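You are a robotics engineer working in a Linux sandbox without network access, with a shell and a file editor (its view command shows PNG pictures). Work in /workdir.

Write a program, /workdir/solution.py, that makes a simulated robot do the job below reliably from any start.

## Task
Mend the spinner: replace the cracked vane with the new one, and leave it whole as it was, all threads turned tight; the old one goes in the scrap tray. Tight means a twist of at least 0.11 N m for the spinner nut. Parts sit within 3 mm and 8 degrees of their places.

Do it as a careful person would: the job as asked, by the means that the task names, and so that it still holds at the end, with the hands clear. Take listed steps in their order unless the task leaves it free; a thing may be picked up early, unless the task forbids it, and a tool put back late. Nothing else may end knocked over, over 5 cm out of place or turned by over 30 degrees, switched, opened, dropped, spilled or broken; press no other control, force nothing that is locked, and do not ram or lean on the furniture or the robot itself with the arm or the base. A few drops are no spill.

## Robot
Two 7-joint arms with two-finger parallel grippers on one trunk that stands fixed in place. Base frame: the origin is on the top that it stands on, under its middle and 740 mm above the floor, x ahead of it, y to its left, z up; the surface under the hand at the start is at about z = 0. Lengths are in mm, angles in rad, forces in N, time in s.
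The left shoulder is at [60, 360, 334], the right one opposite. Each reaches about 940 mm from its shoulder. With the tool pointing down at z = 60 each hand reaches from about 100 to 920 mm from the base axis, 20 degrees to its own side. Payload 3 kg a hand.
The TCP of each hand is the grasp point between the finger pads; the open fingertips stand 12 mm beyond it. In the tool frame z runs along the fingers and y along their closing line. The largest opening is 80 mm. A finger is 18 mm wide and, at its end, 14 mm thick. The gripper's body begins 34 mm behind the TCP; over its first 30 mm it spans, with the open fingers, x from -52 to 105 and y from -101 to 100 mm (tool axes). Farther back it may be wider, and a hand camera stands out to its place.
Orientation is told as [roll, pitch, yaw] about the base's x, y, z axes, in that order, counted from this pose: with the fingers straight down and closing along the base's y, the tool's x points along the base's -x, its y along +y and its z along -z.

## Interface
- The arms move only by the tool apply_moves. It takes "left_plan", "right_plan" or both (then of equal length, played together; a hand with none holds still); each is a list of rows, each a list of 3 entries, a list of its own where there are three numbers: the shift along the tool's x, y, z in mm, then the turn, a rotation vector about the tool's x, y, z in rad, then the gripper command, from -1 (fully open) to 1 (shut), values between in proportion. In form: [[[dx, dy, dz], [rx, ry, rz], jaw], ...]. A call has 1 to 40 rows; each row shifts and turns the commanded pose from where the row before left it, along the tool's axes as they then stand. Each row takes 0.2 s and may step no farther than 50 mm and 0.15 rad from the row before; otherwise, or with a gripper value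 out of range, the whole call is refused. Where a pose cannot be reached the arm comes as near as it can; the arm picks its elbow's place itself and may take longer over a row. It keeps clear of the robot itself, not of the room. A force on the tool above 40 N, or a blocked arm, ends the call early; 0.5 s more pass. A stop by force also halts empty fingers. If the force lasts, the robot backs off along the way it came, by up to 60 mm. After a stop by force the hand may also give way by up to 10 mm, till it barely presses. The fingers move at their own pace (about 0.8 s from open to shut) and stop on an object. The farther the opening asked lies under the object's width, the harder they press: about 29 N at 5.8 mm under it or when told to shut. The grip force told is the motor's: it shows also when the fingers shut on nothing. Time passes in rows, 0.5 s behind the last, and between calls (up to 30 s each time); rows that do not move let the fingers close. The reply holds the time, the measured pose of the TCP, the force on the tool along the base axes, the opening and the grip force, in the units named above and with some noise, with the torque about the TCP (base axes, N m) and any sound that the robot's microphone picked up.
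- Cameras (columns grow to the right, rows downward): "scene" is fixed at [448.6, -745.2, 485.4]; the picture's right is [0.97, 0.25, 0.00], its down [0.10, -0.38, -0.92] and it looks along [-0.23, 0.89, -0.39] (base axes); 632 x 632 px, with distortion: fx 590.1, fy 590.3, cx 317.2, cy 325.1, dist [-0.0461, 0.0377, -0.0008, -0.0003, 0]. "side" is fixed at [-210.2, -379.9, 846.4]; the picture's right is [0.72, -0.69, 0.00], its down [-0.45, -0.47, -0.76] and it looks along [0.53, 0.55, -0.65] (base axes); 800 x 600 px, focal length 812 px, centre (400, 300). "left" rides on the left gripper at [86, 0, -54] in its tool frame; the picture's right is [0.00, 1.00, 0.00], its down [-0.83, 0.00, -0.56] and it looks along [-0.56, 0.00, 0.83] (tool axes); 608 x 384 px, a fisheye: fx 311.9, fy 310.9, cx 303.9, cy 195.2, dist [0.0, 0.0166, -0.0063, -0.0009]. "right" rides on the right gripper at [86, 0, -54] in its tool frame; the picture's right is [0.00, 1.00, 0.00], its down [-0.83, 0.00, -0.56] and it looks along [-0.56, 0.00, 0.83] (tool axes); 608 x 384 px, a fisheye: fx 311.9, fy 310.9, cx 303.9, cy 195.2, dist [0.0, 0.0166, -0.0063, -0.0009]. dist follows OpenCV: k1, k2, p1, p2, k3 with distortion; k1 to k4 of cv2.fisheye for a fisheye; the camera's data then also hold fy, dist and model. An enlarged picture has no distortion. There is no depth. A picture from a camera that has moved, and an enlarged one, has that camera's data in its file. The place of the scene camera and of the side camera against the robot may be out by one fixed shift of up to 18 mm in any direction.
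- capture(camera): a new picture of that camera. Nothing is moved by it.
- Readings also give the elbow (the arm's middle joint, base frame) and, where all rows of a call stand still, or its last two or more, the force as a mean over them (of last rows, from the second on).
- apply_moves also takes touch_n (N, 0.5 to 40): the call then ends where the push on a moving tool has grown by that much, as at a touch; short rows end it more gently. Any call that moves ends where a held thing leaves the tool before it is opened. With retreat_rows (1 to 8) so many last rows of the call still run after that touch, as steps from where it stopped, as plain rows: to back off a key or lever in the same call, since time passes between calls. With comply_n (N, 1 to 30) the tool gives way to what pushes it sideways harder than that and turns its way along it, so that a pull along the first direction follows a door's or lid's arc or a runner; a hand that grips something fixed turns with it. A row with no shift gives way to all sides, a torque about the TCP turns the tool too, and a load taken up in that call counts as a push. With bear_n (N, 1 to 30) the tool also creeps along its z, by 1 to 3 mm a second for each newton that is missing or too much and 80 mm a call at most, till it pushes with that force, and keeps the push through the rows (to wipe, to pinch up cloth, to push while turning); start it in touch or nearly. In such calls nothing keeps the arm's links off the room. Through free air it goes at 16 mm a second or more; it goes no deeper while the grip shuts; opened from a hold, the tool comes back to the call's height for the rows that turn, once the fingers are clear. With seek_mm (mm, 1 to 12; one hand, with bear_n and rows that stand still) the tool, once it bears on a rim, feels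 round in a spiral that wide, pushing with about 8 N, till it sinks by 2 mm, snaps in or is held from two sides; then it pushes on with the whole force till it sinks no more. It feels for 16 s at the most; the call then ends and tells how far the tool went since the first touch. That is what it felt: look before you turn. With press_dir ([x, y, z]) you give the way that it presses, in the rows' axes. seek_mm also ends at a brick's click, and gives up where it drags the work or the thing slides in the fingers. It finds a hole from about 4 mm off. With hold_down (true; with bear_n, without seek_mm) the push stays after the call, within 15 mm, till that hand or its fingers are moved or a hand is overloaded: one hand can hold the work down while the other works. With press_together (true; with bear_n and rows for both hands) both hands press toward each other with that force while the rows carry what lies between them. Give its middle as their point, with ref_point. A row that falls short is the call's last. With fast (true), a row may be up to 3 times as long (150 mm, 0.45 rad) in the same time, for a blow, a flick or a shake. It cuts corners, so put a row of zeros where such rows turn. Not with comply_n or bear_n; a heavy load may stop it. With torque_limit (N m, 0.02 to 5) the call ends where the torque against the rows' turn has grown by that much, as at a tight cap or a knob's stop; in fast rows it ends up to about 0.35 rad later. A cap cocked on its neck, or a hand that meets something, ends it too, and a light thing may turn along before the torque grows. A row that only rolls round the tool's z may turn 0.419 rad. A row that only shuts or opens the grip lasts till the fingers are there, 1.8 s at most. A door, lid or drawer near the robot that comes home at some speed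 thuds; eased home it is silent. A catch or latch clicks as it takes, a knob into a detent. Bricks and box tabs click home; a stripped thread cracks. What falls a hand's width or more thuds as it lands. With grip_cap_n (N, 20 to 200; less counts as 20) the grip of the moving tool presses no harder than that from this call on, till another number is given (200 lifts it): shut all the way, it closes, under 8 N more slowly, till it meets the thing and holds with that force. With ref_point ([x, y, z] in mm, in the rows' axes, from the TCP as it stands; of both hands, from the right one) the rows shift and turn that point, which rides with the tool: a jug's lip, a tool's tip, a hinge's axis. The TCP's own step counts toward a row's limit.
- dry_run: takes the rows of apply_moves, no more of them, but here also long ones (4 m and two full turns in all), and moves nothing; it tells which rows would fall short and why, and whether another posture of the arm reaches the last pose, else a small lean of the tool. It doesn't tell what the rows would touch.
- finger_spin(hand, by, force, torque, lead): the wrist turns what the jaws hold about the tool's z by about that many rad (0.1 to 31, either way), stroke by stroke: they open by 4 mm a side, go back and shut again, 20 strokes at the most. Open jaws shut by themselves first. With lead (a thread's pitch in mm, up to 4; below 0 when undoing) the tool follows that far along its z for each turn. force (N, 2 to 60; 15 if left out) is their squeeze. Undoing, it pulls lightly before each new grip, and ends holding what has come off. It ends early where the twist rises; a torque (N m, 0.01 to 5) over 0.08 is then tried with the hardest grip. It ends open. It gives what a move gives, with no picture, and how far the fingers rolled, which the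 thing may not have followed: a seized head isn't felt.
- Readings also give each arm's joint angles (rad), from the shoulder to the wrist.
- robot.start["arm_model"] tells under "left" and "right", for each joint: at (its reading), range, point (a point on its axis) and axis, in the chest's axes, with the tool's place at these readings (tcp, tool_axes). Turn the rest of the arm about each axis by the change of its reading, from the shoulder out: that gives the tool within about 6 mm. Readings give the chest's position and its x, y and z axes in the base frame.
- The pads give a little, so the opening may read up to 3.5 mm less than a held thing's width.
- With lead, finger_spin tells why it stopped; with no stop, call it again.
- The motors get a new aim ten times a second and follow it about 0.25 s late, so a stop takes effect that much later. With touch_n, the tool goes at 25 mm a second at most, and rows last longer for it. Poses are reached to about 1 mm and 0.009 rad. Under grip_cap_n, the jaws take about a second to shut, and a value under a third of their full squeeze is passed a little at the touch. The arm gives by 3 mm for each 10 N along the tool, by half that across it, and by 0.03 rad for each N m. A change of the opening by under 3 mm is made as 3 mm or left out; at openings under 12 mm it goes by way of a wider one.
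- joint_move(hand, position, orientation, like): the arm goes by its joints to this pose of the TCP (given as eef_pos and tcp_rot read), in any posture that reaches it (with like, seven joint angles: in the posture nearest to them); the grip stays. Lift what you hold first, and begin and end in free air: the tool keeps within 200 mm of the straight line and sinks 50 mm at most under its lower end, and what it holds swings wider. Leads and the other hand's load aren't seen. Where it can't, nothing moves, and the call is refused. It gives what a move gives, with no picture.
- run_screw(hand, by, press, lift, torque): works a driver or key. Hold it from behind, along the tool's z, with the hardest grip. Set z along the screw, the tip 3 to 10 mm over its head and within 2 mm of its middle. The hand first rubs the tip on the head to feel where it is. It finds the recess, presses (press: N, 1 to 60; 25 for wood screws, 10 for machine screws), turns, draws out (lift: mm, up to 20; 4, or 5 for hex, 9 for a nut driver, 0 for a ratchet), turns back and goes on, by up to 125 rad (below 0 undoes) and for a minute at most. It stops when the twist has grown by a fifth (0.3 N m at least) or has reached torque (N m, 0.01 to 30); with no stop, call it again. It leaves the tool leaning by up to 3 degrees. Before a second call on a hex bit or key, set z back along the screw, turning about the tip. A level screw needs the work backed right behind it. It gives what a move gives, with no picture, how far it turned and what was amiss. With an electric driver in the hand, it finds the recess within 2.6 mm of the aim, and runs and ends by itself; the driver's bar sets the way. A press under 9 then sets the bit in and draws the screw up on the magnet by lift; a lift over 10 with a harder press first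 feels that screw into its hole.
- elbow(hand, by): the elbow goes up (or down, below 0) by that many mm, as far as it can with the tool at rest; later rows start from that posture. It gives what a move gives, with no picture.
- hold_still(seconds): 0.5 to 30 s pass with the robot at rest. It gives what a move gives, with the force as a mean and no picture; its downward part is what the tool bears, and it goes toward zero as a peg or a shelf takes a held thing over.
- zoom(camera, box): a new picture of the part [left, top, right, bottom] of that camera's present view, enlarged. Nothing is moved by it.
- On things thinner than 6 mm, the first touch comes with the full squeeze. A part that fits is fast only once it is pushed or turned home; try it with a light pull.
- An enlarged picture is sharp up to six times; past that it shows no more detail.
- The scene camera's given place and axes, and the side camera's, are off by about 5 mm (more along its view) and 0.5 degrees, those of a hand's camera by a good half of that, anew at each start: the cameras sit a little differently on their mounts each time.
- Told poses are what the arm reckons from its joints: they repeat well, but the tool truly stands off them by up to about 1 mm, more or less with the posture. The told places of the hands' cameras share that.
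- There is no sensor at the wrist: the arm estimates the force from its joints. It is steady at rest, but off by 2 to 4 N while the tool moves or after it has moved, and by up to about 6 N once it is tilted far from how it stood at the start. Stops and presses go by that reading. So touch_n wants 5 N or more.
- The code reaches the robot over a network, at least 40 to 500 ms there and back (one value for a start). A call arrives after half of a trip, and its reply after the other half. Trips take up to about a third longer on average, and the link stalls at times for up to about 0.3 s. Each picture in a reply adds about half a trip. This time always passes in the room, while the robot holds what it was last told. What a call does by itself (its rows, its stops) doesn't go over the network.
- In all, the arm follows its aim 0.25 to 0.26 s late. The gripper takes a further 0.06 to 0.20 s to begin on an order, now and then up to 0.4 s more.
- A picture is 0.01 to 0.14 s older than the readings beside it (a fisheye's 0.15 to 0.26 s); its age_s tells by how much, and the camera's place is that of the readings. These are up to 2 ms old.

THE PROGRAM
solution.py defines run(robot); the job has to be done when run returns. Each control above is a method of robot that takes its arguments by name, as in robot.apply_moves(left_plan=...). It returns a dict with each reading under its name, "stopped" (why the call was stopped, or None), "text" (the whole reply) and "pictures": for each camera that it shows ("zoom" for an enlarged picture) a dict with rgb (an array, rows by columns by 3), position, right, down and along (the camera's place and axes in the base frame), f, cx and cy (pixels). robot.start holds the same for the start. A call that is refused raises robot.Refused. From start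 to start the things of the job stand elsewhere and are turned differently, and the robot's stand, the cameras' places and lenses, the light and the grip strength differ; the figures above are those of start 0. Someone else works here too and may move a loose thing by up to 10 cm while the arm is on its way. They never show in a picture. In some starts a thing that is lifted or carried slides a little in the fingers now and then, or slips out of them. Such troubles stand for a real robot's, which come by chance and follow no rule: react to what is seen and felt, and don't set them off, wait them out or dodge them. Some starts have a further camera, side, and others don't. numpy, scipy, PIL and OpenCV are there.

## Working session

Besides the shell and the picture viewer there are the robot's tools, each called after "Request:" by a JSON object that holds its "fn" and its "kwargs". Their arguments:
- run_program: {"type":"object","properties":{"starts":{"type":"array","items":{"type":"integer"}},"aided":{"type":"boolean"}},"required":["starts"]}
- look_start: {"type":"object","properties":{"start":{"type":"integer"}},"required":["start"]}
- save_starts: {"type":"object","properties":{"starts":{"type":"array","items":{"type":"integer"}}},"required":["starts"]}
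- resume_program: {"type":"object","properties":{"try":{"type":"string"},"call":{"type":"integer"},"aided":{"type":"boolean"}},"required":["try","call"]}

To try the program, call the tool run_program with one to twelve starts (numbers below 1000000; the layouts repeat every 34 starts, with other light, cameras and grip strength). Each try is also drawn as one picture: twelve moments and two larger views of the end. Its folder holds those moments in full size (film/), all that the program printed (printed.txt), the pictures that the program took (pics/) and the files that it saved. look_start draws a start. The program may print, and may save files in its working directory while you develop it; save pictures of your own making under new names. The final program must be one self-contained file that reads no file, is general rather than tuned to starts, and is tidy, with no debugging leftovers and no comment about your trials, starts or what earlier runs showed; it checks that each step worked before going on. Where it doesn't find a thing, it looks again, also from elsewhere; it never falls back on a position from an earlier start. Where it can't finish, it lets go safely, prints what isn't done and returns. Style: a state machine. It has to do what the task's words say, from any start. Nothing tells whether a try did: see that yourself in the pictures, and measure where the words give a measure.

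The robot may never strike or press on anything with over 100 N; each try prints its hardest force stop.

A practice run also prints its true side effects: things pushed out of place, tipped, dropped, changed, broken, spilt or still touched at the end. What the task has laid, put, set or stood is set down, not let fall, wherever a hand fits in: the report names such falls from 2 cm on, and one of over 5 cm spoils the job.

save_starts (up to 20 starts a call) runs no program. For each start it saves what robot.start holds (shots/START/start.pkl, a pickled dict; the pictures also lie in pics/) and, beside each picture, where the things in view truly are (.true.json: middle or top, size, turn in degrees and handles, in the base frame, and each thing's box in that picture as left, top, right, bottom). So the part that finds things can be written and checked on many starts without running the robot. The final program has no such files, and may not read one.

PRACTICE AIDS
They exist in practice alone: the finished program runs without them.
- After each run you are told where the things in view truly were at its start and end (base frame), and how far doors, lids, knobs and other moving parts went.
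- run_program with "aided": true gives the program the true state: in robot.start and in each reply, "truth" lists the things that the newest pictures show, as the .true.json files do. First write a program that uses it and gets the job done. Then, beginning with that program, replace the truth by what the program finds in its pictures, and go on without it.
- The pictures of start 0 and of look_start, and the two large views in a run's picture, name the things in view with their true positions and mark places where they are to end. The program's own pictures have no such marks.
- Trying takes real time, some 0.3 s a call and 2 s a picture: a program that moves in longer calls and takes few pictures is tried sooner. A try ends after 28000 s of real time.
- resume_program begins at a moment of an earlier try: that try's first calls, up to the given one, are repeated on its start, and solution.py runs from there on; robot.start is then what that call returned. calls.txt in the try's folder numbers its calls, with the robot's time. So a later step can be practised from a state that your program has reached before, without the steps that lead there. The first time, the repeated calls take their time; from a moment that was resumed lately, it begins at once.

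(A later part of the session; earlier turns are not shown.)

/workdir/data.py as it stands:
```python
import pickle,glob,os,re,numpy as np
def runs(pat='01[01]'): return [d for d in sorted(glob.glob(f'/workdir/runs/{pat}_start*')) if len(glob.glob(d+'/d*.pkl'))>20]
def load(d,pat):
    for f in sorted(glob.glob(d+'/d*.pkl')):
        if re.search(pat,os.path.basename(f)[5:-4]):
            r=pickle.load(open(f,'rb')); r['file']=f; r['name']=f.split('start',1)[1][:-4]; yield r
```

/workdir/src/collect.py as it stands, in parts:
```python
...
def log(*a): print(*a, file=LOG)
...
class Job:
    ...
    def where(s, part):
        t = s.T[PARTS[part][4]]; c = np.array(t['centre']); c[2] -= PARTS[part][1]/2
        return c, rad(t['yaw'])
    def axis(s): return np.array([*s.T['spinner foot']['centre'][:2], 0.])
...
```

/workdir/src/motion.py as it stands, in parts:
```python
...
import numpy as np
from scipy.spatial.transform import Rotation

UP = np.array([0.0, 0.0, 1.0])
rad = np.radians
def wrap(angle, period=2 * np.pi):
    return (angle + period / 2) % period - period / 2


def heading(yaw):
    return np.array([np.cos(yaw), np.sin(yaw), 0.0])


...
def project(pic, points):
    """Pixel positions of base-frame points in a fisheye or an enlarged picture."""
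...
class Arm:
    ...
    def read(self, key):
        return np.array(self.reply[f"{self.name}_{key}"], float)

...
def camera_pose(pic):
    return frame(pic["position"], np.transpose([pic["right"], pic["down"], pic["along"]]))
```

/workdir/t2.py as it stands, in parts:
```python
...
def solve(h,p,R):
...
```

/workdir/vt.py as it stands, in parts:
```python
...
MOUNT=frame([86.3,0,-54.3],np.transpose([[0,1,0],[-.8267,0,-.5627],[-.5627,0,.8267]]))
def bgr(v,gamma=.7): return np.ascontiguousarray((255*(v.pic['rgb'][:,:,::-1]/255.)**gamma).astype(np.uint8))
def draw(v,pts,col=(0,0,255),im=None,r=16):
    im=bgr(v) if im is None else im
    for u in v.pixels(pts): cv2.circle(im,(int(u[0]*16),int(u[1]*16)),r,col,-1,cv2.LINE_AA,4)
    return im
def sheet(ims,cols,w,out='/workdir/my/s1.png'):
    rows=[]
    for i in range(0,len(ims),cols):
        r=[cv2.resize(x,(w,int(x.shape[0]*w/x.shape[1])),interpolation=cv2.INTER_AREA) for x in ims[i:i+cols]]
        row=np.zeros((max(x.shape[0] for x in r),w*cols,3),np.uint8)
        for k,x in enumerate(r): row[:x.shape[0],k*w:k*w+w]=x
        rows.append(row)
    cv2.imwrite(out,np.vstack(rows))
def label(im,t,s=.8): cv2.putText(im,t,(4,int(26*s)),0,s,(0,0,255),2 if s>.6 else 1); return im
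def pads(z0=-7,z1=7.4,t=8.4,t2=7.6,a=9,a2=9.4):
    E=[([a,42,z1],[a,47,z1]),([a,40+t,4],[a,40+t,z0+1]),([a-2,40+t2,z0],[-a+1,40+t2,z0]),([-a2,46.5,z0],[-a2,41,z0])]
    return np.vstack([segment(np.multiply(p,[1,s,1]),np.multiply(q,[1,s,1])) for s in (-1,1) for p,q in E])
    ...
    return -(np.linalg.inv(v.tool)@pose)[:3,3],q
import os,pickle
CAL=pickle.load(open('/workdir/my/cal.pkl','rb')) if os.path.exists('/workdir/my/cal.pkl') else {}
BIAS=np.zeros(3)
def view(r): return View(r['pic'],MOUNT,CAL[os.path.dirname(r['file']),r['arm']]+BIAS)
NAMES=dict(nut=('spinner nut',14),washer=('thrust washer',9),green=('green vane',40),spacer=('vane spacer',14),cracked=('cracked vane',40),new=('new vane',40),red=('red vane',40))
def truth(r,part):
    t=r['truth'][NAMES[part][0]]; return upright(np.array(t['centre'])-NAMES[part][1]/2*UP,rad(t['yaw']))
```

View /workdir/my/s1.png

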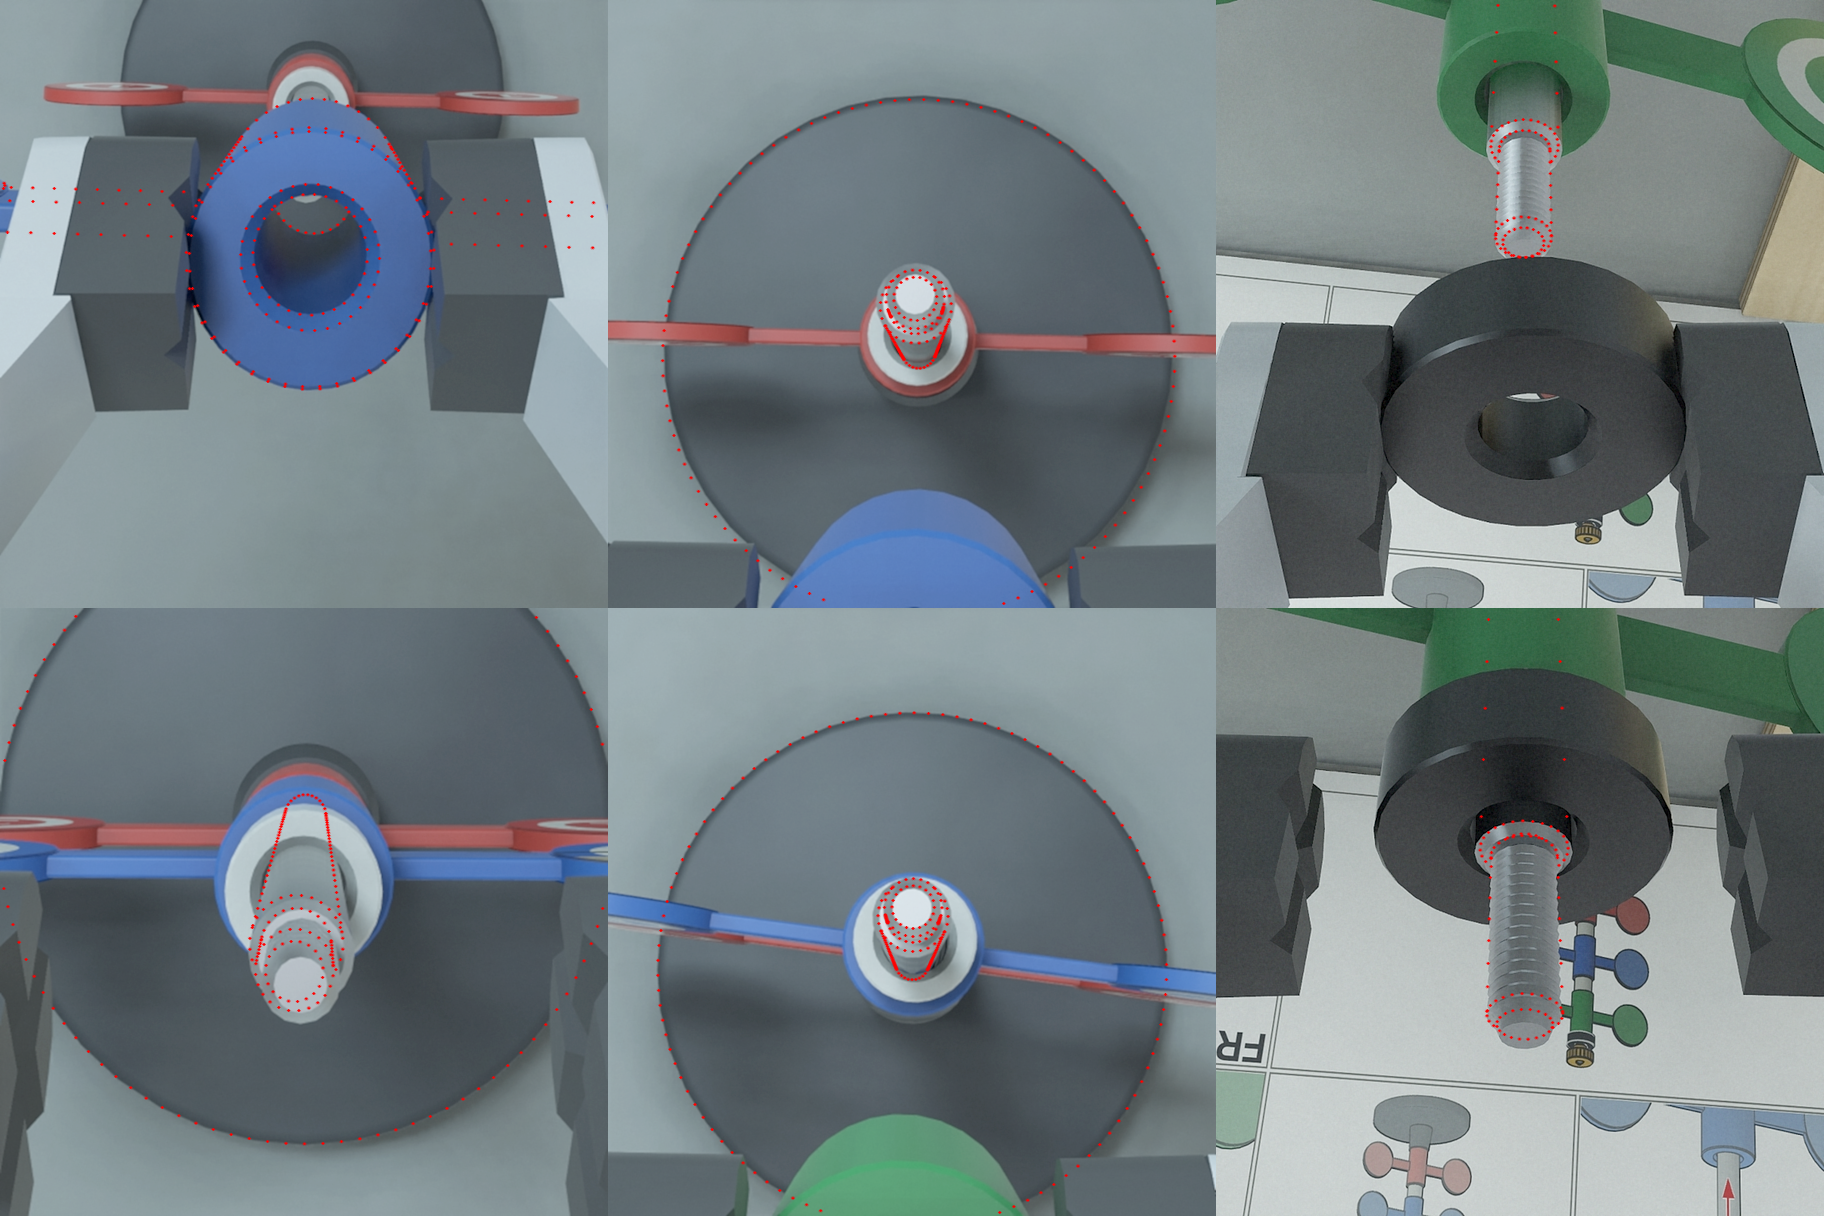

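```bash
cd /workdir && cat > src/solids.py <<'EOF'


def frame(place=(0, 0, 0), axes=np.eye(3)):
    pose = np.eye(4)
    pose[:3, :3], pose[:3, 3] = axes, place
    return pose


def turned(turn, place=(0, 0, 0)):
    return frame(place, Rotation.from_rotvec(turn).as_matrix())


def carry(pose, points):
    return np.asarray(points, float) @ pose[:3, :3].T + pose[:3, 3]


def lattice(spans, grain):
    """Points `grain` apart that fill the box which reaches that far along each axis."""
    counts = np.ceil(np.divide(spans, grain)).astype(int)
    return grain * (np.indices(2 * counts + 1).reshape(len(counts), -1).T - counts)


def segment(start, end):
    """Points along a line, each with its direction."""
    way = np.subtract(end, start, dtype=float)
    length = np.linalg.norm(way)
    count = int(np.ceil(2 * np.sqrt(length)))
    shares = (np.arange(count)[:, None] + 0.5) / count
    return np.hstack([start + shares * way, np.tile(way / length, (count, 1))])


def circle(radius, z):
    """Points round the z axis, each with its direction."""
    angles = np.linspace(0, 2 * np.pi, int(14 * np.sqrt(radius)), endpoint=False)
    cos, sin, zero = np.cos(angles), np.sin(angles), 0 * angles
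    return np.stack([radius * cos, radius * sin, zero + z, -sin, cos, zero], 1)


class Tube:
    """A cylinder along z with bevelled ends and, if wanted, a countersunk bore."""

    def __init__(self, radius, bottom, top, bevel=0.0, bore=0.0, sink=0.0, pose=np.eye(4)):
        self.radius, self.bottom, self.top = radius, bottom, top
        self.bevel, self.bore, self.sink, self.pose = bevel, bore, sink, pose
        self.skin = np.vstack([circle(radius, z)[:, :3] for z in np.linspace(bottom, top, 2 + int(top - bottom) // 40)])

    def distance(self, points):
        r, z = np.hypot(points[..., 0], points[..., 1]), points[..., 2]
        ends, wall = np.maximum(self.bottom - z, z - self.top), r - self.radius
        gaps = [ends, wall, 0.707 * (ends + wall + self.bevel)]
        if self.bore:
            gaps += [self.bore - r, 0.707 * (ends + self.bore - r + self.sink)]
        return np.max(gaps, 0)

    def edges(self, eye):
        rims = {(self.radius, self.bevel), (self.radius - self.bevel, 0)}
        if self.bore:
            rims |= {(self.bore, self.sink), (self.bore + self.sink, 0)}
        lines = [circle(r, z) for r, depth in sorted(rims) for z in (self.bottom + depth, self.top - depth)]
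        if np.hypot(*eye[:2]) > self.radius:
            spread = np.arccos(self.radius / np.hypot(*eye[:2]))
            for angle in np.arctan2(eye[1], eye[0]) + spread * np.array([-1, 1]):
                flank = self.radius * heading(angle)
                lines.append(segment(flank + self.bottom * UP, flank + self.top * UP))
        return np.vstack(lines)


class Box:
    def __init__(self, xs, ys, zs, pose=np.eye(4)):
        self.low, self.high = np.sort([xs, ys, zs]).T.astype(float)
        self.pose = pose
        corners = np.array([np.where(pick, self.high, self.low) for pick in np.ndindex(2, 2, 2)])
        self.lines = np.vstack([segment(corners[i], corners[i + bit])
                                for i in range(8) for bit in (1, 2, 4) if not i & bit])
        self.skin = np.vstack([corners, self.lines[:, :3]])

    def distance(self, points):
        return np.maximum(self.low - points, points - self.high).max(-1)

    def edges(self, eye):
        return self.lines


class Shape:
    """A rigid group of tubes and boxes."""

    def __init__(self, *solids):
        self.solids = solids
        self.skin = np.vstack([carry(solid.pose, solid.skin) for solid in solids])

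    def distance(self, points):
        return np.min([solid.distance(carry(inv(solid.pose), points)) for solid in self.solids], 0)

    def outline(self, eye):
        """Points and directions of the edges that can be seen from the eye."""
        lines = [(solid.pose, solid.edges(carry(inv(solid.pose), eye))) for solid in self.solids]
        points = np.vstack([carry(pose, line[:, :3]) for pose, line in lines])
        tangents = np.vstack([line[:, 3:] @ pose[:3, :3].T for pose, line in lines])
        rays = (eye - points) / np.linalg.norm(eye - points, axis=1)[:, None]
        steps = np.r_[0.3, 0.6, 1.0, 1.5, 2:20, 20:70:2]
        shown = self.distance(points + steps[:, None, None] * rays).min(0) > -0.04
        return points[shown], tangents[shown]
EOF
sed -i 's/^from scipy.spatial/from numpy.linalg import inv, norm\nfrom scipy.spatial/' src/motion.py
cat > src/view.py <<'EOF'


class View:
    """A picture, its camera's place and a mask of the pixels that show what is looked for."""

    def __init__(self, pic):
        self.pic, self.eye = pic, pic["position"]
        self.log = np.log(pic["rgb"].astype(np.float32) + 12)
        self.clear = np.ones(self.log.shape[:2], np.float32)

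    def pixels(self, points):
        return project(self.pic, points)

    def scale(self, points):
        """Pixels for each millimetre there."""
        return self.pic["f"] / np.median(norm(points - self.eye, axis=-1))

    def sample(self, image, pixels):
        pixels = pixels.astype(np.float32)
        return cv2.remap(image, pixels[..., 0], pixels[..., 1], cv2.INTER_LINEAR)

    def silhouette(self, shape, pose):
        mask = np.zeros(self.clear.shape, np.uint8)
        for solid in shape.solids:
            pixels = np.clip(self.pixels(carry(pose @ solid.pose, solid.skin)), -3e4, 3e4)
            cv2.fillConvexPoly(mask, cv2.convexHull(np.int32(8 * pixels)), 1, shift=3)
        return mask

    def hide(self, shape, pose):
        self.clear[self.silhouette(shape, pose) > 0] = 0

    def overhead(self, centre, size, grain):
        """The picture as it falls on the level plane through `centre`, `grain` mm to a pixel."""
        steps = grain * np.arange(-size, size + 1)
        xs, ys = np.meshgrid(steps, -steps)
        pixels = self.pixels(centre + np.dstack([xs, ys, 0 * xs]))
        smooth = cv2.GaussianBlur(self.pic["rgb"], (0, 0), max(0.3, 0.4 * grain * self.scale(centre)))
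        x, y, z = (self.eye - centre) / grain
        top = View(dict(rgb=self.sample(smooth, pixels), position=self.eye, f=z, cx=size + x, cy=size - y,
                        right=heading(0), down=heading(-np.pi / 2), along=-UP))
        top.clear = np.float32(self.sample(self.clear, pixels) > 0.99)
        return top

    def evidence(self, hue, window):
        """1 where a pixel stands out from its surroundings by that hue, -1 where not, 0 where hidden."""
        level = self.log @ np.float32(hue)
        level -= np.median(level[self.clear > 0]) if self.clear.any() else 0
        coded = np.uint8(np.clip(128 + 40 * level * self.clear, 0, 255))
        around = (cv2.medianBlur(coded, min(window | 1, 255)).astype(np.float32) - 128) / 40
        return np.clip(2 * (level - around) - 1, -1, 1) * self.clear

    def search(self, shape, hue, poses, span, grain, count=1):
        """Shift poses, which stand at one place, by up to `span` to where silhouette and colour fit best.

        Gives the best few as pairs of a score (up to 1) and a pose."""
        middle = carry(poses[0], shape.skin.mean(0) * UP)
        middle[2] = min(middle[2], poses[0][2, 3] + 20)
        extent = norm(shape.skin, axis=1).max()
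        reach, play = int(1.6 * extent / grain) + 4, int(span / grain)
        top = self.overhead(middle, reach + play, grain)
        evidence = top.evidence(hue, 4 * reach)
        margin = cv2.getStructuringElement(cv2.MORPH_ELLIPSE, (2 * int(max(0.15 * extent, 4) / grain) + 3,) * 2)
        scores = []
        for pose in poses:
            inside = top.silhouette(shape, pose)[play:play + 2 * reach + 1, play:play + 2 * reach + 1]
            around = cv2.dilate(inside, margin) - inside
            template = np.float32(inside / max(inside.sum(), 1) - around / max(around.sum(), 1)) / 2
            scores.append(cv2.matchTemplate(evidence, template, cv2.TM_CCORR))
        best, which, found = np.max(scores, 0), np.argmax(scores, 0), []
        for _ in range(count):
            row, column = np.unravel_index(best.argmax(), best.shape)
            shift = grain * np.array([column - play, play - row, 0])
            found.append((best[row, column], frame(shift) @ poses[which[row, column]]))
            cv2.circle(best, (int(column), int(row)), reach // 2, -1, -1)
        return found

    def outline(self, shape, pose):
        """The edges of a shape that this picture can show, and the directions across them in it."""
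        points, tangents = shape.outline(carry(inv(pose), self.eye))
        pixels = self.pixels(carry(pose, points))
        along = self.pixels(carry(pose, points + 0.1 * tangents)) - pixels
        shown = self.sample(self.clear, pixels[None])[0] > 0.99
        return points[shown], (along[:, ::-1] * [1, -1] / (norm(along, axis=1)[:, None] + 1e-9))[shown]

    def jumps(self, pixels, normals, blur):
        """How much the colour changes across these pixels."""
        image = cv2.GaussianBlur(self.log, (0, 0), blur)
        ahead, behind = self.sample(image, pixels + blur * normals), self.sample(image, pixels - blur * normals)
        return np.sqrt(((ahead - behind) ** 2).mean(-1)) * (np.minimum(ahead, behind).min(-1) > 2.4)

    def best_of(self, shape, pose, moves, grain, faint=0.1):
        """The pose after that one of the moves, about `grain` apart, which lays its outline best on edges."""
        local, normals = self.outline(shape, pose)
        if len(local) < 10:
            return pose
        points = carry(pose, local)
        pixels = self.pixels(np.array([carry(move, points) for move in moves]))
        jumps = self.jumps(pixels, normals, max(0.7, 0.5 * grain * self.scale(points)))
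        return moves[np.argmax((jumps / (jumps + faint)).mean(1))] @ pose

    def pull(self, shape, pose, slack, reach, faint):
        """Normal equations that draw an outline to the edges within reach, and the share that has one."""
        local, normals = self.outline(shape, pose)
        if len(local) < 10:
            return np.zeros((6, 6)), np.zeros(6), 0.0
        pixels = self.pixels(carry(pose, local))
        width = max(reach * self.scale(carry(pose, local)), 1.0)
        offsets = np.linspace(-1.5, 1.5, 31)
        jumps = self.jumps(pixels + width * offsets[:, None, None] * normals, normals, max(0.7, width / 4))
        peaks = (jumps >= np.roll(jumps, 1, 0)) & (jumps >= np.roll(jumps, -1, 0)) & (jumps > faint / 3)
        votes = peaks * jumps / (jumps + faint) * np.exp(-offsets[:, None] ** 2)
        misses, weights = width * offsets[votes.argmax(0)], votes.max(0) ** 2
        nudged = [pose @ turned(way[3:], way[:3]) for way in np.diag(0.01 * slack)]
        slopes = np.array([((self.pixels(carry(near, local)) - pixels) * normals).sum(1) for near in nudged]) / 0.01
        weighted = slopes * weights / (0.7 * width) ** 2
        return weighted @ slopes.T, weighted @ misses, np.mean(weights > 0.1)


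def refine(views, shape, pose, slack, reaches=(1.0, 0.7, 0.5, 0.4, 0.3, 0.25), faint=0.1):
    """Pull a pose on till its outline lies on the edges in the views.

    `slack` tells how far it is expected to shift and to turn, along and about its own axes.
    Gives the pose and the share of the outline that then lies on an edge."""
    slack, moved = np.asarray(slack, float), np.zeros(6)
    for reach in reaches:
        stiffness, force, shares = zip(*[view.pull(shape, pose, slack, reach, faint) for view in views])
        step = np.linalg.solve(sum(stiffness) + np.eye(6), sum(force) - moved)
        moved += step
        pose = pose @ turned(slack[3:] * step[3:], slack[:3] * step[:3])
    return pose, min(shares)
EOF
cat > src/models.py <<'EOF'

ACROSS = (np.pi / 2, 0, 0)
VANE = Shape(Tube(10.75, 0, 40, 0.3, 5, 1),
             *[Box((10.5 * side, 34 * side), (-1.5, 1.5), (15.5, 24.5)) for side in (-1, 1)],
             *[Tube(19, -1.6, 1.6, pose=turned(ACROSS, (52 * side, 0, 20))) for side in (-1, 1)])
SPACER = Shape(Tube(8.75, 0, 14, 0.3, 5, 1))
WASHER = Shape(Tube(13.75, 0, 9, 0.4, 5, 1))
NUT = Shape(Tube(12.8, 5, 14, 0.4, 3.35, 0.8), Tube(7, 0, 5, 0, 3.35))
FOOT = Shape(Tube(60, 0, 12))
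TIP = Shape(Tube(4, 196, 201, 0.5), Tube(3, 200, 217, 1))
BOARD = Shape(Box((-150, 150), (-110, 110), (0, 9)))
TRAY = Shape(*[Box((-95, 95), (72 * side, 75 * side), (0, 30)) for side in (-1, 1)],
             *[Box((92 * side, 95 * side), (-75, 75), (0, 30)) for side in (-1, 1)])
LEAFLET = Shape(Box((0, 315), (-210, 210), (-3, 0), pose=turned((0, rad(-57), 0))))
SH = dict(nut=NUT, washer=WASHER, spacer=SPACER, green=VANE, new=VANE, cracked=VANE, red=VANE)


def fingers(opening):
    solids = []
    for side in (-1, 1):
        at = side * opening / 2
        solids += [Box((-9.3, 9.3), (at + 0.5 * side, at + 14 * side), (-7.5, 9.5)),
                   Box((-10, 10), (0, 13 * side), (-42, 3), pose=turned((rad(38) * side, 0, 0), (0, at + 7.5 * side, -7)))]
    return Shape(*solids, *[Box((-22, 22), (y, y + 34), (-64, -34)) for y in range(-102, 100, 34)])
EOF
python3 - <<'EOF'
s=open('/workdir/vt.py').read()
s=s[:s.index('def pads')]+'''
import os,pickle
CAL=pickle.load(open('/workdir/my/cal.pkl','rb'))
BIAS=np.zeros(3)
def view(r,hide=True):
    tool=camera_pose(r['pic'])@inv(MOUNT)
    v=View(dict(r['pic'],position=r['pic']['position']+tool[:3,:3]@(CAL[os.path.dirname(r['file']),r['arm']]+BIAS))); v.tool=tool
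    if hide: v.hide(fingers(float(r['opening'])),tool)
    return v
NAMES=dict(nut=('spinner nut',14),washer=('thrust washer',9),green=('green vane',40),spacer=('vane spacer',14),cracked=('cracked vane',40),new=('new vane',40),red=('red vane',40),foot=('spinner foot',216),board=('vane board',24),tray=('scrap tray',8),leaflet=('spinner leaflet',266))
def truth(r,part):
    t=r['truth'][NAMES[part][0]]; return turned(rad(t['yaw'])*UP,np.array(t['centre'])-NAMES[part][1]/2*UP)
def masked(v):
    im=bgr(v); c,_=cv2.findContours(np.uint8(v.clear<1),cv2.RETR_LIST,cv2.CHAIN_APPROX_NONE); cv2.drawContours(im,c,-1,(0,255,255),1); return im
def show(v,shape,pose,im=None,r=14): return draw(v,carry(pose,v.outline(shape,pose)[0]),im=masked(v) if im is None else im,r=r)
'''
open('/workdir/vt.py','w').write(s)
EOF
cat > t5.py <<'EOF'
from vt import *
d=runs()[16]; ims=[]
for tag in ('survey','full_washer','full_carried_spacer','hover_new','held_new','carried_nut'):
    r=list(load(d,'^'+tag))[-1]; v=view(r); im=masked(v)
    if tag=='survey':
        L=truth(r,'leaflet')@turned([0,0,np.pi/2])@frame([-96,0,0])
        for s,p in ((FOOT,truth(r,'foot')),(BOARD,truth(r,'board')@turned([0,0,np.pi/2])),(TRAY,truth(r,'tray')),(LEAFLET,L)): show(v,s,p,im,10)
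    ims.append(im)
sheet(ims,3,608)
EOF
python3 t5.py && echo ok
```

```text
ok
```

View /workdir/my/s1.png

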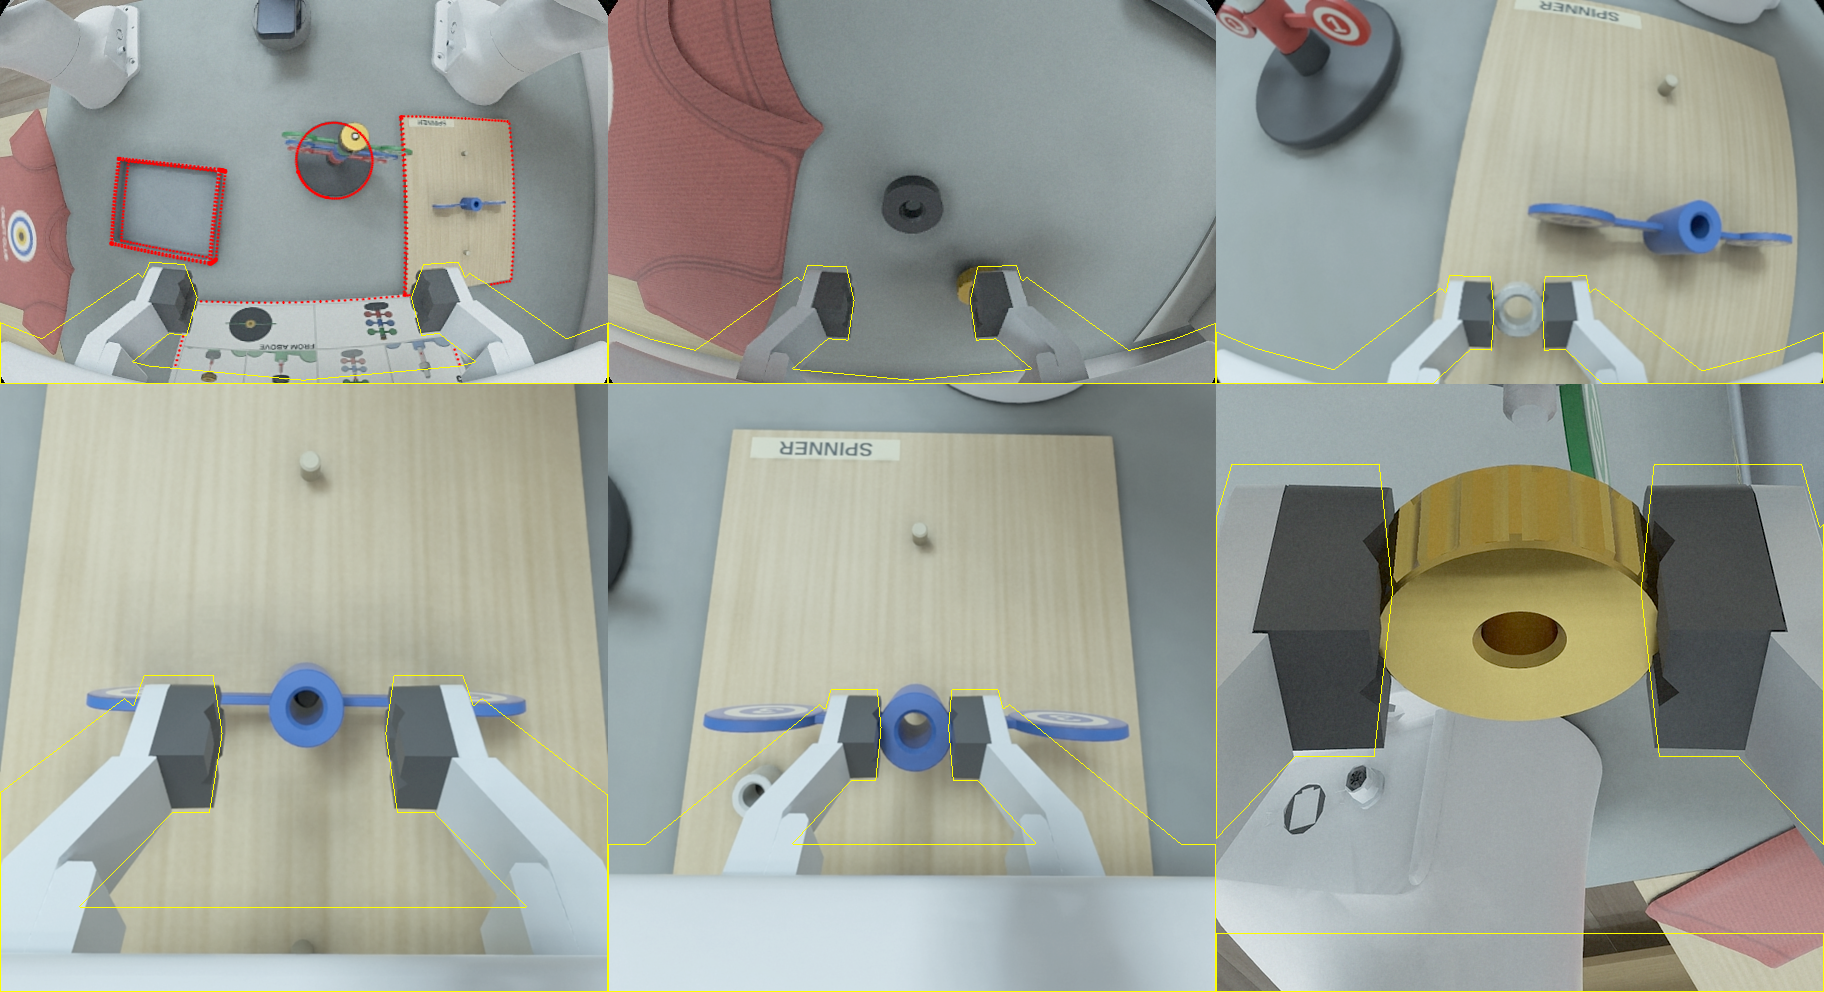

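```bash
cd /workdir && sed -i 's/Box((-10, 10), (0, 13 \* side), (-42, 3), pose=turned((rad(38) \* side/Box((-10, 10), (-side, 12 * side), (-36, 3), pose=turned((rad(24) * side/' src/models.py && cat >> src/models.py <<'EOF'

FIXTURES = Shape(Tube(45, 0, 900), Box((0, 65), (-35, 35), (0, 150)),
                 *[Tube(85, 0, 400, pose=frame((60, 360 * side, 0))) for side in (-1, 1)])
HUES = dict(blue=(-2, 0, 2), green=(-1.2, 2.4, -1.2), red=(2, -1, -1), brass=(1, 0.6, -1.6), black=(-0.5, -0.5, -0.5),
            white=(0, 0, 3.5), wood=(2, 1, -3), pale=(1.3, 1.3, 1.3), shade=(-1, -1, -1))
HUE = dict(nut='brass', washer='black', spacer='white', green='green', new='blue', cracked='blue', red='red')
def spun(place, yaws): return [turned(y * UP, place) for y in rad(yaws)]
def yaw_of(pose): return np.arctan2(pose[1, 0], pose[0, 0])
EOF
cat > t7.py <<'EOF'
from vt import *
import time
def err(p,T,per=np.pi): return [*(p-T)[:2,3],np.degrees(wrap(yaw_of(p)-yaw_of(T),per))]
for d in runs():
    r=list(load(d,'^survey'))[-1]; v=view(r); v.hide(FIXTURES,np.eye(4)); t0=time.time(); out=[]
    def two(shape,hue,c,span,yaws,T,slack,g=4):
        s,p=v.search(shape,HUES[hue],spun(c,yaws),span,g)[0]
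        fine=np.degrees(yaw_of(p))+(np.arange(-6,7,1.5) if len(yaws)>1 else np.zeros(1))
        s2,p=v.search(shape,HUES[hue],spun(p[:3,3],fine),20,g/2)[0]
        p,q=refine([v],shape,p,slack,reaches=(4,3,2,2))
        out.append('%5.1f %5.1f %5.1f (%.2f %.2f %.2f)'%(*err(p,T,np.pi if len(yaws)>1 else 1e-9),s,s2,q)); return p
    flat=[5,5,0,0,0,.05]
    L=two(LEAFLET,'pale',(470,50,0),130,np.arange(-15,16,3),truth(r,'leaflet')@turned([0,0,np.pi/2])@frame([-96,0,0]),flat); v.hide(LEAFLET,L)
    B=two(BOARD,'wood',(320,300,0),200,np.arange(-90,90,6),truth(r,'board')@turned([0,0,np.pi/2]),flat)
    F=two(FOOT,'black',(260,50,0),220,[0],truth(r,'foot'),flat)
    G=two(VANE,'green',F[:3,3]+150*UP,8,np.arange(-90,90,3),truth(r,'green'),flat,2)
    v.hide(FOOT,F)
    for z in (42,96,150): v.hide(VANE,G@frame((z-150)*UP))
    T=two(TRAY,'shade',(320,-200,0),200,np.arange(-90,90,5),truth(r,'tray'),flat,3)
    N=two(VANE,'blue',B[:3,3]+9*UP,160,np.arange(-90,90,6),truth(r,'new'),flat,2)
    print(d[-3:],'|'.join(out),'%.1f'%(time.time()-t0))
EOF
python3 t7.py
```

```text
rt0  15.7 -157.9 -21.0 (0.06 0.09 0.05)| -1.4  -0.8   0.1 (0.53 0.53 0.96)| 67.9  81.5  -0.0 (0.10 0.10 0.08)| 90.1  90.4  64.5 (0.00 0.03 0.05)|-40.5 -181.0   3.0 (0.32 0.37 0.18)| -1.4  -0.4  -0.8 (0.55 0.75 0.91) 0.9
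t12   1.3 -117.2 -23.2 (0.07 0.10 0.03)|  3.1   2.6   0.2 (0.40 0.38 0.97)|-64.0 -146.0  -0.0 (0.09 0.09 0.00)|-52.0 -127.0 -88.0 (0.07 0.11 0.00)|  5.9   3.7   0.1 (0.33 0.37 0.59)|  3.6   1.6   0.1 (0.59 0.85 0.89) 0.8
t17   7.3 -43.8 -19.7 (0.07 0.07 0.00)|  4.0  -1.6   0.1 (0.32 0.33 1.00)|121.0 277.0  -0.0 (0.11 0.12 0.00)| 99.0 279.0 -90.0 (0.10 0.15 0.00)|  8.5   0.9  -0.1 (0.43 0.42 0.56)|  3.4  -1.3  -0.3 (0.52 0.74 0.95) 0.8
t19 -26.8 -104.4 -21.3 (0.08 0.08 0.05)|  2.7   1.6   0.2 (0.35 0.35 1.00)|158.7 285.9  -0.0 (0.10 0.11 0.06)|138.7 288.9 -55.0 (0.10 0.14 0.00)|  3.1   4.2  -0.6 (0.40 0.39 0.75)|  3.3   0.9  -1.0 (0.57 0.79 0.92) 0.8
rt2 -91.0 113.7   8.9 (0.06 0.06 0.06)|  2.9   3.0   0.1 (0.38 0.38 0.80)|-164.0 -201.0   0.0 (0.09 0.09 0.00)|-152.0 -184.0 -63.0 (0.05 0.10 0.00)|  1.6   6.6   0.3 (0.47 0.49 0.44)|  2.9   2.4  -0.0 (0.61 0.84 0.91) 0.8
rt9  25.0 -151.1 -17.6 (0.07 0.10 0.03)| -1.7  -0.5   0.6 (0.50 0.50 1.00)| 62.5 128.6   0.0 (0.10 0.10 0.11)| 46.6 128.1  55.4 (0.02 0.02 0.06)|  3.9   1.6   0.5 (0.35 0.36 0.67)| -1.2  -0.3  -0.1 (0.59 0.87 0.96) 0.9
rt1  33.1 -132.7 -19.9 (0.07 0.11 0.00)| -6.5   4.7  -0.3 (0.48 0.46 0.87)|-10.5  37.5  -0.0 (0.10 0.10 0.29)| -4.8  22.4 -21.9 (0.04 0.16 0.24)| -0.9   5.9   0.9 (0.37 0.38 0.51)| -5.9   3.5   0.1 (0.69 0.86 0.91) 0.9
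t10 -100.0 -141.0  -8.7 (0.07 0.02 0.07)| -0.4   0.5   0.3 (0.52 0.50 0.79)| 66.9 198.6   0.0 (0.10 0.10 0.14)| 63.0 212.4 -11.6 (0.02 0.03 0.02)|  2.7   1.5   0.5 (0.36 0.36 0.70)|  0.1  -0.4  -0.0 (0.59 0.82 0.89) 0.9
t11 -17.4 -109.7 -12.7 (0.08 0.09 0.00)| -0.8   0.2  -0.4 (0.46 0.47 0.90)| 31.9 154.8  -0.0 (0.09 0.09 0.12)| 24.5 180.3  47.4 (0.00 0.00 0.09)|  8.2   3.0  -0.2 (0.41 0.46 0.63)|  0.0  -0.3  -0.1 (0.57 0.81 0.95) 0.9
t13  21.0 -132.7 -22.3 (0.08 0.11 0.12)|  2.8   0.6  -0.4 (0.41 0.41 0.99)|247.0 173.9   0.0 (0.09 0.10 0.00)|242.0 198.9 -25.0 (0.06 0.08 0.00)|  4.6   1.5  -0.3 (0.34 0.36 0.66)|  2.4   0.1  -0.2 (0.64 0.86 0.95) 0.8
t14  15.9 -119.5 -11.8 (0.08 0.10 0.03)|  1.3   4.1   0.1 (0.45 0.44 0.82)| 53.1 157.9   0.0 (0.09 0.09 0.16)| 44.7 164.2 -59.2 (0.00 0.00 0.07)|  5.4   5.0   0.0 (0.41 0.42 0.57)|  1.7   3.0   0.3 (0.57 0.83 0.82) 0.9
t15 -95.1 -134.7 -10.9 (0.07 0.04 0.07)| -0.9   1.7  -0.3 (0.47 0.45 0.89)|145.7 182.1  -0.0 (0.10 0.10 0.04)|124.7 187.1  89.0 (0.07 0.13 0.00)|  4.2   2.0   0.4 (0.32 0.30 0.75)|  0.2   1.4  -0.1 (0.61 0.85 0.94) 0.9
rt3  -1.9 -134.3 -21.8 (0.07 0.10 0.05)|  4.5  -0.8   0.4 (0.44 0.44 0.99)|193.0 263.0   0.0 (0.10 0.11 0.00)|190.0 290.0  -6.0 (0.08 0.13 0.00)|  1.4   3.8   0.2 (0.48 0.51 0.39)|  3.5  -0.1   0.2 (0.61 0.86 0.93) 0.9
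rt4 -126.0 -113.3  -9.9 (0.07 0.06 0.10)| -2.4  -1.6   0.5 (0.51 0.51 0.80)|260.0 219.0  -0.0 (0.12 0.12 0.00)|240.5 223.5  -9.2 (0.12 0.14 0.04)|  0.6   0.3  -0.4 (0.36 0.33 0.61)| -1.7  -1.9   0.4 (0.63 0.86 0.91) 0.9
rt5   0.6 -149.3 -25.1 (0.07 0.10 0.20)| -2.4  -0.4   0.3 (0.41 0.41 0.85)|272.1 253.8  -0.0 (0.11 0.10 0.00)|251.1 253.8 -27.5 (0.11 0.15 0.00)|  7.5   2.8  -0.1 (0.45 0.45 0.61)| -1.4  -0.1   0.5 (0.57 0.84 0.89) 0.9
rt6   7.2 -113.2 -24.5 (0.08 0.11 0.06)|  2.5   0.5  -0.0 (0.39 0.38 1.00)|281.9 219.2  -0.0 (0.09 0.11 0.05)|261.9 226.2 -34.0 (0.07 0.14 0.00)|  6.7   2.0   0.7 (0.41 0.42 0.62)|  2.8   0.5  -0.4 (0.61 0.86 0.94) 0.9
rt7 -110.1 -109.7 -10.5 (0.07 0.05 0.05)| -2.2  -0.8   0.3 (0.40 0.41 0.99)|228.0 204.0   0.0 (0.12 0.12 0.00)|206.0 202.0 -23.0 (0.11 0.14 0.00)|  1.6   1.8   0.4 (0.33 0.34 0.85)| -2.2  -0.6  -0.4 (0.61 0.87 0.94) 0.9
rt8 -105.3 -126.6  -9.6 (0.07 0.02 0.09)|  0.4   2.2  -0.4 (0.43 0.41 0.83)|312.2 165.6  -0.0 (0.10 0.11 0.00)|309.0 191.6  -3.9 (0.07 0.11 0.00)|  2.5   3.4  -0.2 (0.36 0.36 0.68)|  1.3   0.8   0.3 (0.61 0.83 0.84) 0.9
```

```bash
cd /workdir && sed -i 's/Tube(45, 0, 900)/Tube(45, 0, 260)/; s/Tube(85, 0, 400,/Tube(85, 0, 260,/' src/models.py && python3 t7.py
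```

```text
rt0 -149.9  71.1 -10.5 (0.15 0.15 0.11)| -1.3  -0.9   0.2 (0.45 0.45 0.96)| -1.9  -0.7   0.0 (0.47 0.46 0.91)| -1.0   1.4   0.1 (0.41 0.44 0.66)|  1.7   0.4   0.2 (0.45 0.46 0.56)| -1.3  -0.2  -0.7 (0.60 0.84 0.90) 0.8
t12 -25.4 -107.6 -13.0 (0.13 0.16 0.09)|  3.0   2.5   0.1 (0.59 0.59 0.94)|  2.8   0.9  -0.0 (0.49 0.48 0.91)|  2.2   0.5   0.4 (0.36 0.39 0.84)|  6.1   3.8  -0.1 (0.53 0.56 0.50)|  3.6   1.6   0.1 (0.57 0.85 0.91) 0.8
t17 -62.1 115.9  19.4 (0.14 0.16 0.12)|  4.0  -0.6  -0.1 (0.42 0.43 0.87)|  4.8  -1.0   0.0 (0.42 0.43 0.90)|  4.7  -1.5   0.3 (0.52 0.56 0.75)|  9.0   2.0  -0.2 (0.41 0.51 0.46)|  3.5  -1.2  -0.2 (0.56 0.87 0.95) 0.8
t19 -45.6 -89.8 -21.0 (0.13 0.14 0.11)|  2.7   1.9   0.1 (0.59 0.60 0.93)|  0.4   0.7   0.0 (0.40 0.40 0.96)|  1.6  -6.0   0.0 (0.51 0.55 0.62)|-45.1   8.5  -1.4 (0.22 0.26 0.23)|  3.3   1.0  -1.1 (0.60 0.86 0.93) 0.8
rt2 -153.5  88.9 -11.2 (0.13 0.16 0.13)|  2.9   2.9   0.1 (0.45 0.45 0.86)|  1.3   2.0   0.0 (0.48 0.49 0.85)|  1.4   1.8  -0.1 (0.39 0.42 0.71)|  1.3   7.0   0.2 (0.59 0.61 0.38)|  2.9   2.7  -0.0 (0.61 0.86 0.91) 0.8
rt9 -59.0 -107.2  -6.6 (0.15 0.17 0.03)| -1.7  -0.5   0.6 (0.57 0.58 1.00)| -0.1  -0.8   0.0 (0.38 0.38 0.94)|  0.9  -1.0  -0.0 (0.34 0.37 0.74)|  4.5   2.3   0.1 (0.40 0.42 0.62)| -1.2  -0.4  -0.1 (0.58 0.87 0.96) 0.8
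rt1 -30.9 -129.3  -9.2 (0.11 0.17 0.19)| -6.5   4.8  -0.3 (0.62 0.61 0.90)| -6.3   2.3  -0.0 (0.40 0.39 0.87)| -5.0   2.9  -0.0 (0.47 0.50 0.78)| -0.6   6.6   0.6 (0.45 0.45 0.57)| -5.9   3.6   0.1 (0.67 0.86 0.91) 0.9
t10 -91.9 -96.5  -8.8 (0.13 0.15 0.04)| -0.6  -1.3  -0.1 (0.60 0.60 0.96)| -0.5   0.2   0.0 (0.45 0.44 0.94)| -4.3  -2.8  -0.1 (0.41 0.44 0.62)|  2.9   1.7   0.0 (0.41 0.50 0.55)|  0.1  -0.7  -0.0 (0.60 0.85 0.91) 0.9
t11 -144.1 109.5  -9.2 (0.13 0.15 0.14)| -0.8   0.0  -0.2 (0.45 0.46 0.98)| -0.6  -0.2  -0.0 (0.46 0.45 0.88)|  0.2  -0.5   0.2 (0.32 0.36 0.70)|  8.2   3.8   0.1 (0.58 0.67 0.56)|  0.1  -0.2  -0.1 (0.60 0.86 0.96) 0.9
t13 -21.2 -121.7 -10.0 (0.13 0.16 0.20)|  2.9   1.3  -0.4 (0.62 0.61 0.91)|  1.9  -0.3  -0.0 (0.52 0.51 0.89)|  2.2  -0.1  -0.4 (0.39 0.41 0.73)|  5.1   2.6  -0.6 (0.47 0.49 0.53)|  2.4   0.1  -0.1 (0.62 0.86 0.95) 0.9
t14 -15.8 -105.7  -1.5 (0.15 0.18 0.29)|  1.1   1.9   0.4 (0.56 0.57 0.90)|  1.9   0.5   0.0 (0.48 0.48 0.96)|  2.2   0.6   0.1 (0.29 0.33 0.70)| 10.2   4.6  -1.1 (0.53 0.61 0.53)|  1.6   3.0   0.3 (0.57 0.84 0.83) 0.9
t15 -83.1 -107.1 -10.9 (0.13 0.14 0.15)| -0.8   0.2  -0.3 (0.60 0.60 0.95)| -0.6  -0.2   0.0 (0.45 0.42 0.88)| -0.2  -0.2  -0.2 (0.30 0.31 0.73)|  4.3   3.1   0.2 (0.34 0.40 0.64)|  0.2   1.4  -0.1 (0.58 0.85 0.95) 0.8
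rt3 -99.9 -120.8  -9.9 (0.12 0.11 0.04)|  4.5  -0.8   0.5 (0.62 0.63 0.96)|  2.9  -0.3  -0.0 (0.46 0.44 0.96)|  2.3  -1.1  -0.0 (0.50 0.55 0.62)|  1.2   4.0  -0.1 (0.31 0.40 0.34)|  3.5  -0.1   0.2 (0.60 0.86 0.95) 0.8
rt4 -42.0 -144.1 -15.9 (0.10 0.15 0.12)| -2.4  -2.2   0.3 (0.63 0.62 0.99)| -2.1  -2.0  -0.0 (0.57 0.54 0.87)| -0.8  -1.6  -0.4 (0.41 0.43 0.75)|  0.7   1.2  -0.1 (0.36 0.46 0.52)| -1.6  -2.1   0.4 (0.62 0.86 0.91) 0.8
rt5 -31.6 -130.6 -14.6 (0.11 0.15 0.09)| -2.4  -0.2   0.5 (0.58 0.58 0.79)| -0.4  -0.7   0.0 (0.56 0.55 0.85)|  1.3   0.2  -0.1 (0.34 0.37 0.77)|  7.3   2.7  -1.5 (0.53 0.61 0.57)| -1.4  -0.1   0.5 (0.55 0.85 0.87) 0.8
rt6 -24.6 -117.4 -15.8 (0.12 0.15 0.13)|  2.6   0.9  -0.1 (0.60 0.60 0.87)|  2.9   0.0   0.0 (0.55 0.54 0.88)|  2.9  -0.3   0.5 (0.38 0.43 0.73)|  6.7   3.3   0.5 (0.44 0.55 0.50)|  2.8   0.4  -0.4 (0.60 0.85 0.95) 0.8
rt7 -150.8 107.9 -14.4 (0.12 0.14 0.08)| -2.1  -0.8   0.3 (0.43 0.44 0.96)| -2.5  -0.4   0.0 (0.47 0.48 0.87)| -0.8  -0.1  -0.4 (0.39 0.43 0.74)|  1.7   2.8   0.1 (0.55 0.59 0.51)| -2.2  -0.6  -0.4 (0.60 0.88 0.94) 0.8
rt8 -25.2 -132.0 -13.2 (0.11 0.16 0.14)|  0.3   2.0  -0.4 (0.59 0.57 0.81)|  1.2  -0.1  -0.0 (0.47 0.45 0.90)|  0.6  -0.1  -0.2 (0.44 0.47 0.74)|  5.6   3.7  -2.2 (0.48 0.56 0.59)|  1.2   1.1   0.3 (0.59 0.83 0.83) 0.8
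```

```bash
cd /workdir && cat > t5.py <<'EOF'
from vt import *
ims=[]
for k in (3,16):
    d=runs()[k]; r=list(load(d,'^survey'))[-1]; v=view(r); v.hide(FIXTURES,np.eye(4))
    top=v.overhead(np.array([400,50,0.]),150,3)
    ims.append(bgr(top,1))
    for hue,w in (('pale',255),('shade',41)): ims.append(cv2.cvtColor(np.uint8(127+127*top.evidence(HUES[hue],w)),cv2.COLOR_GRAY2BGR))
    r=list(load(d,'^start'))[-1]; v=view(r); ims.append(bgr(v.overhead(np.array([500,50,0.]),150,3),1))
sheet(ims,4,400)
EOF
python3 t5.py && echo ok
```

```text
ok
```

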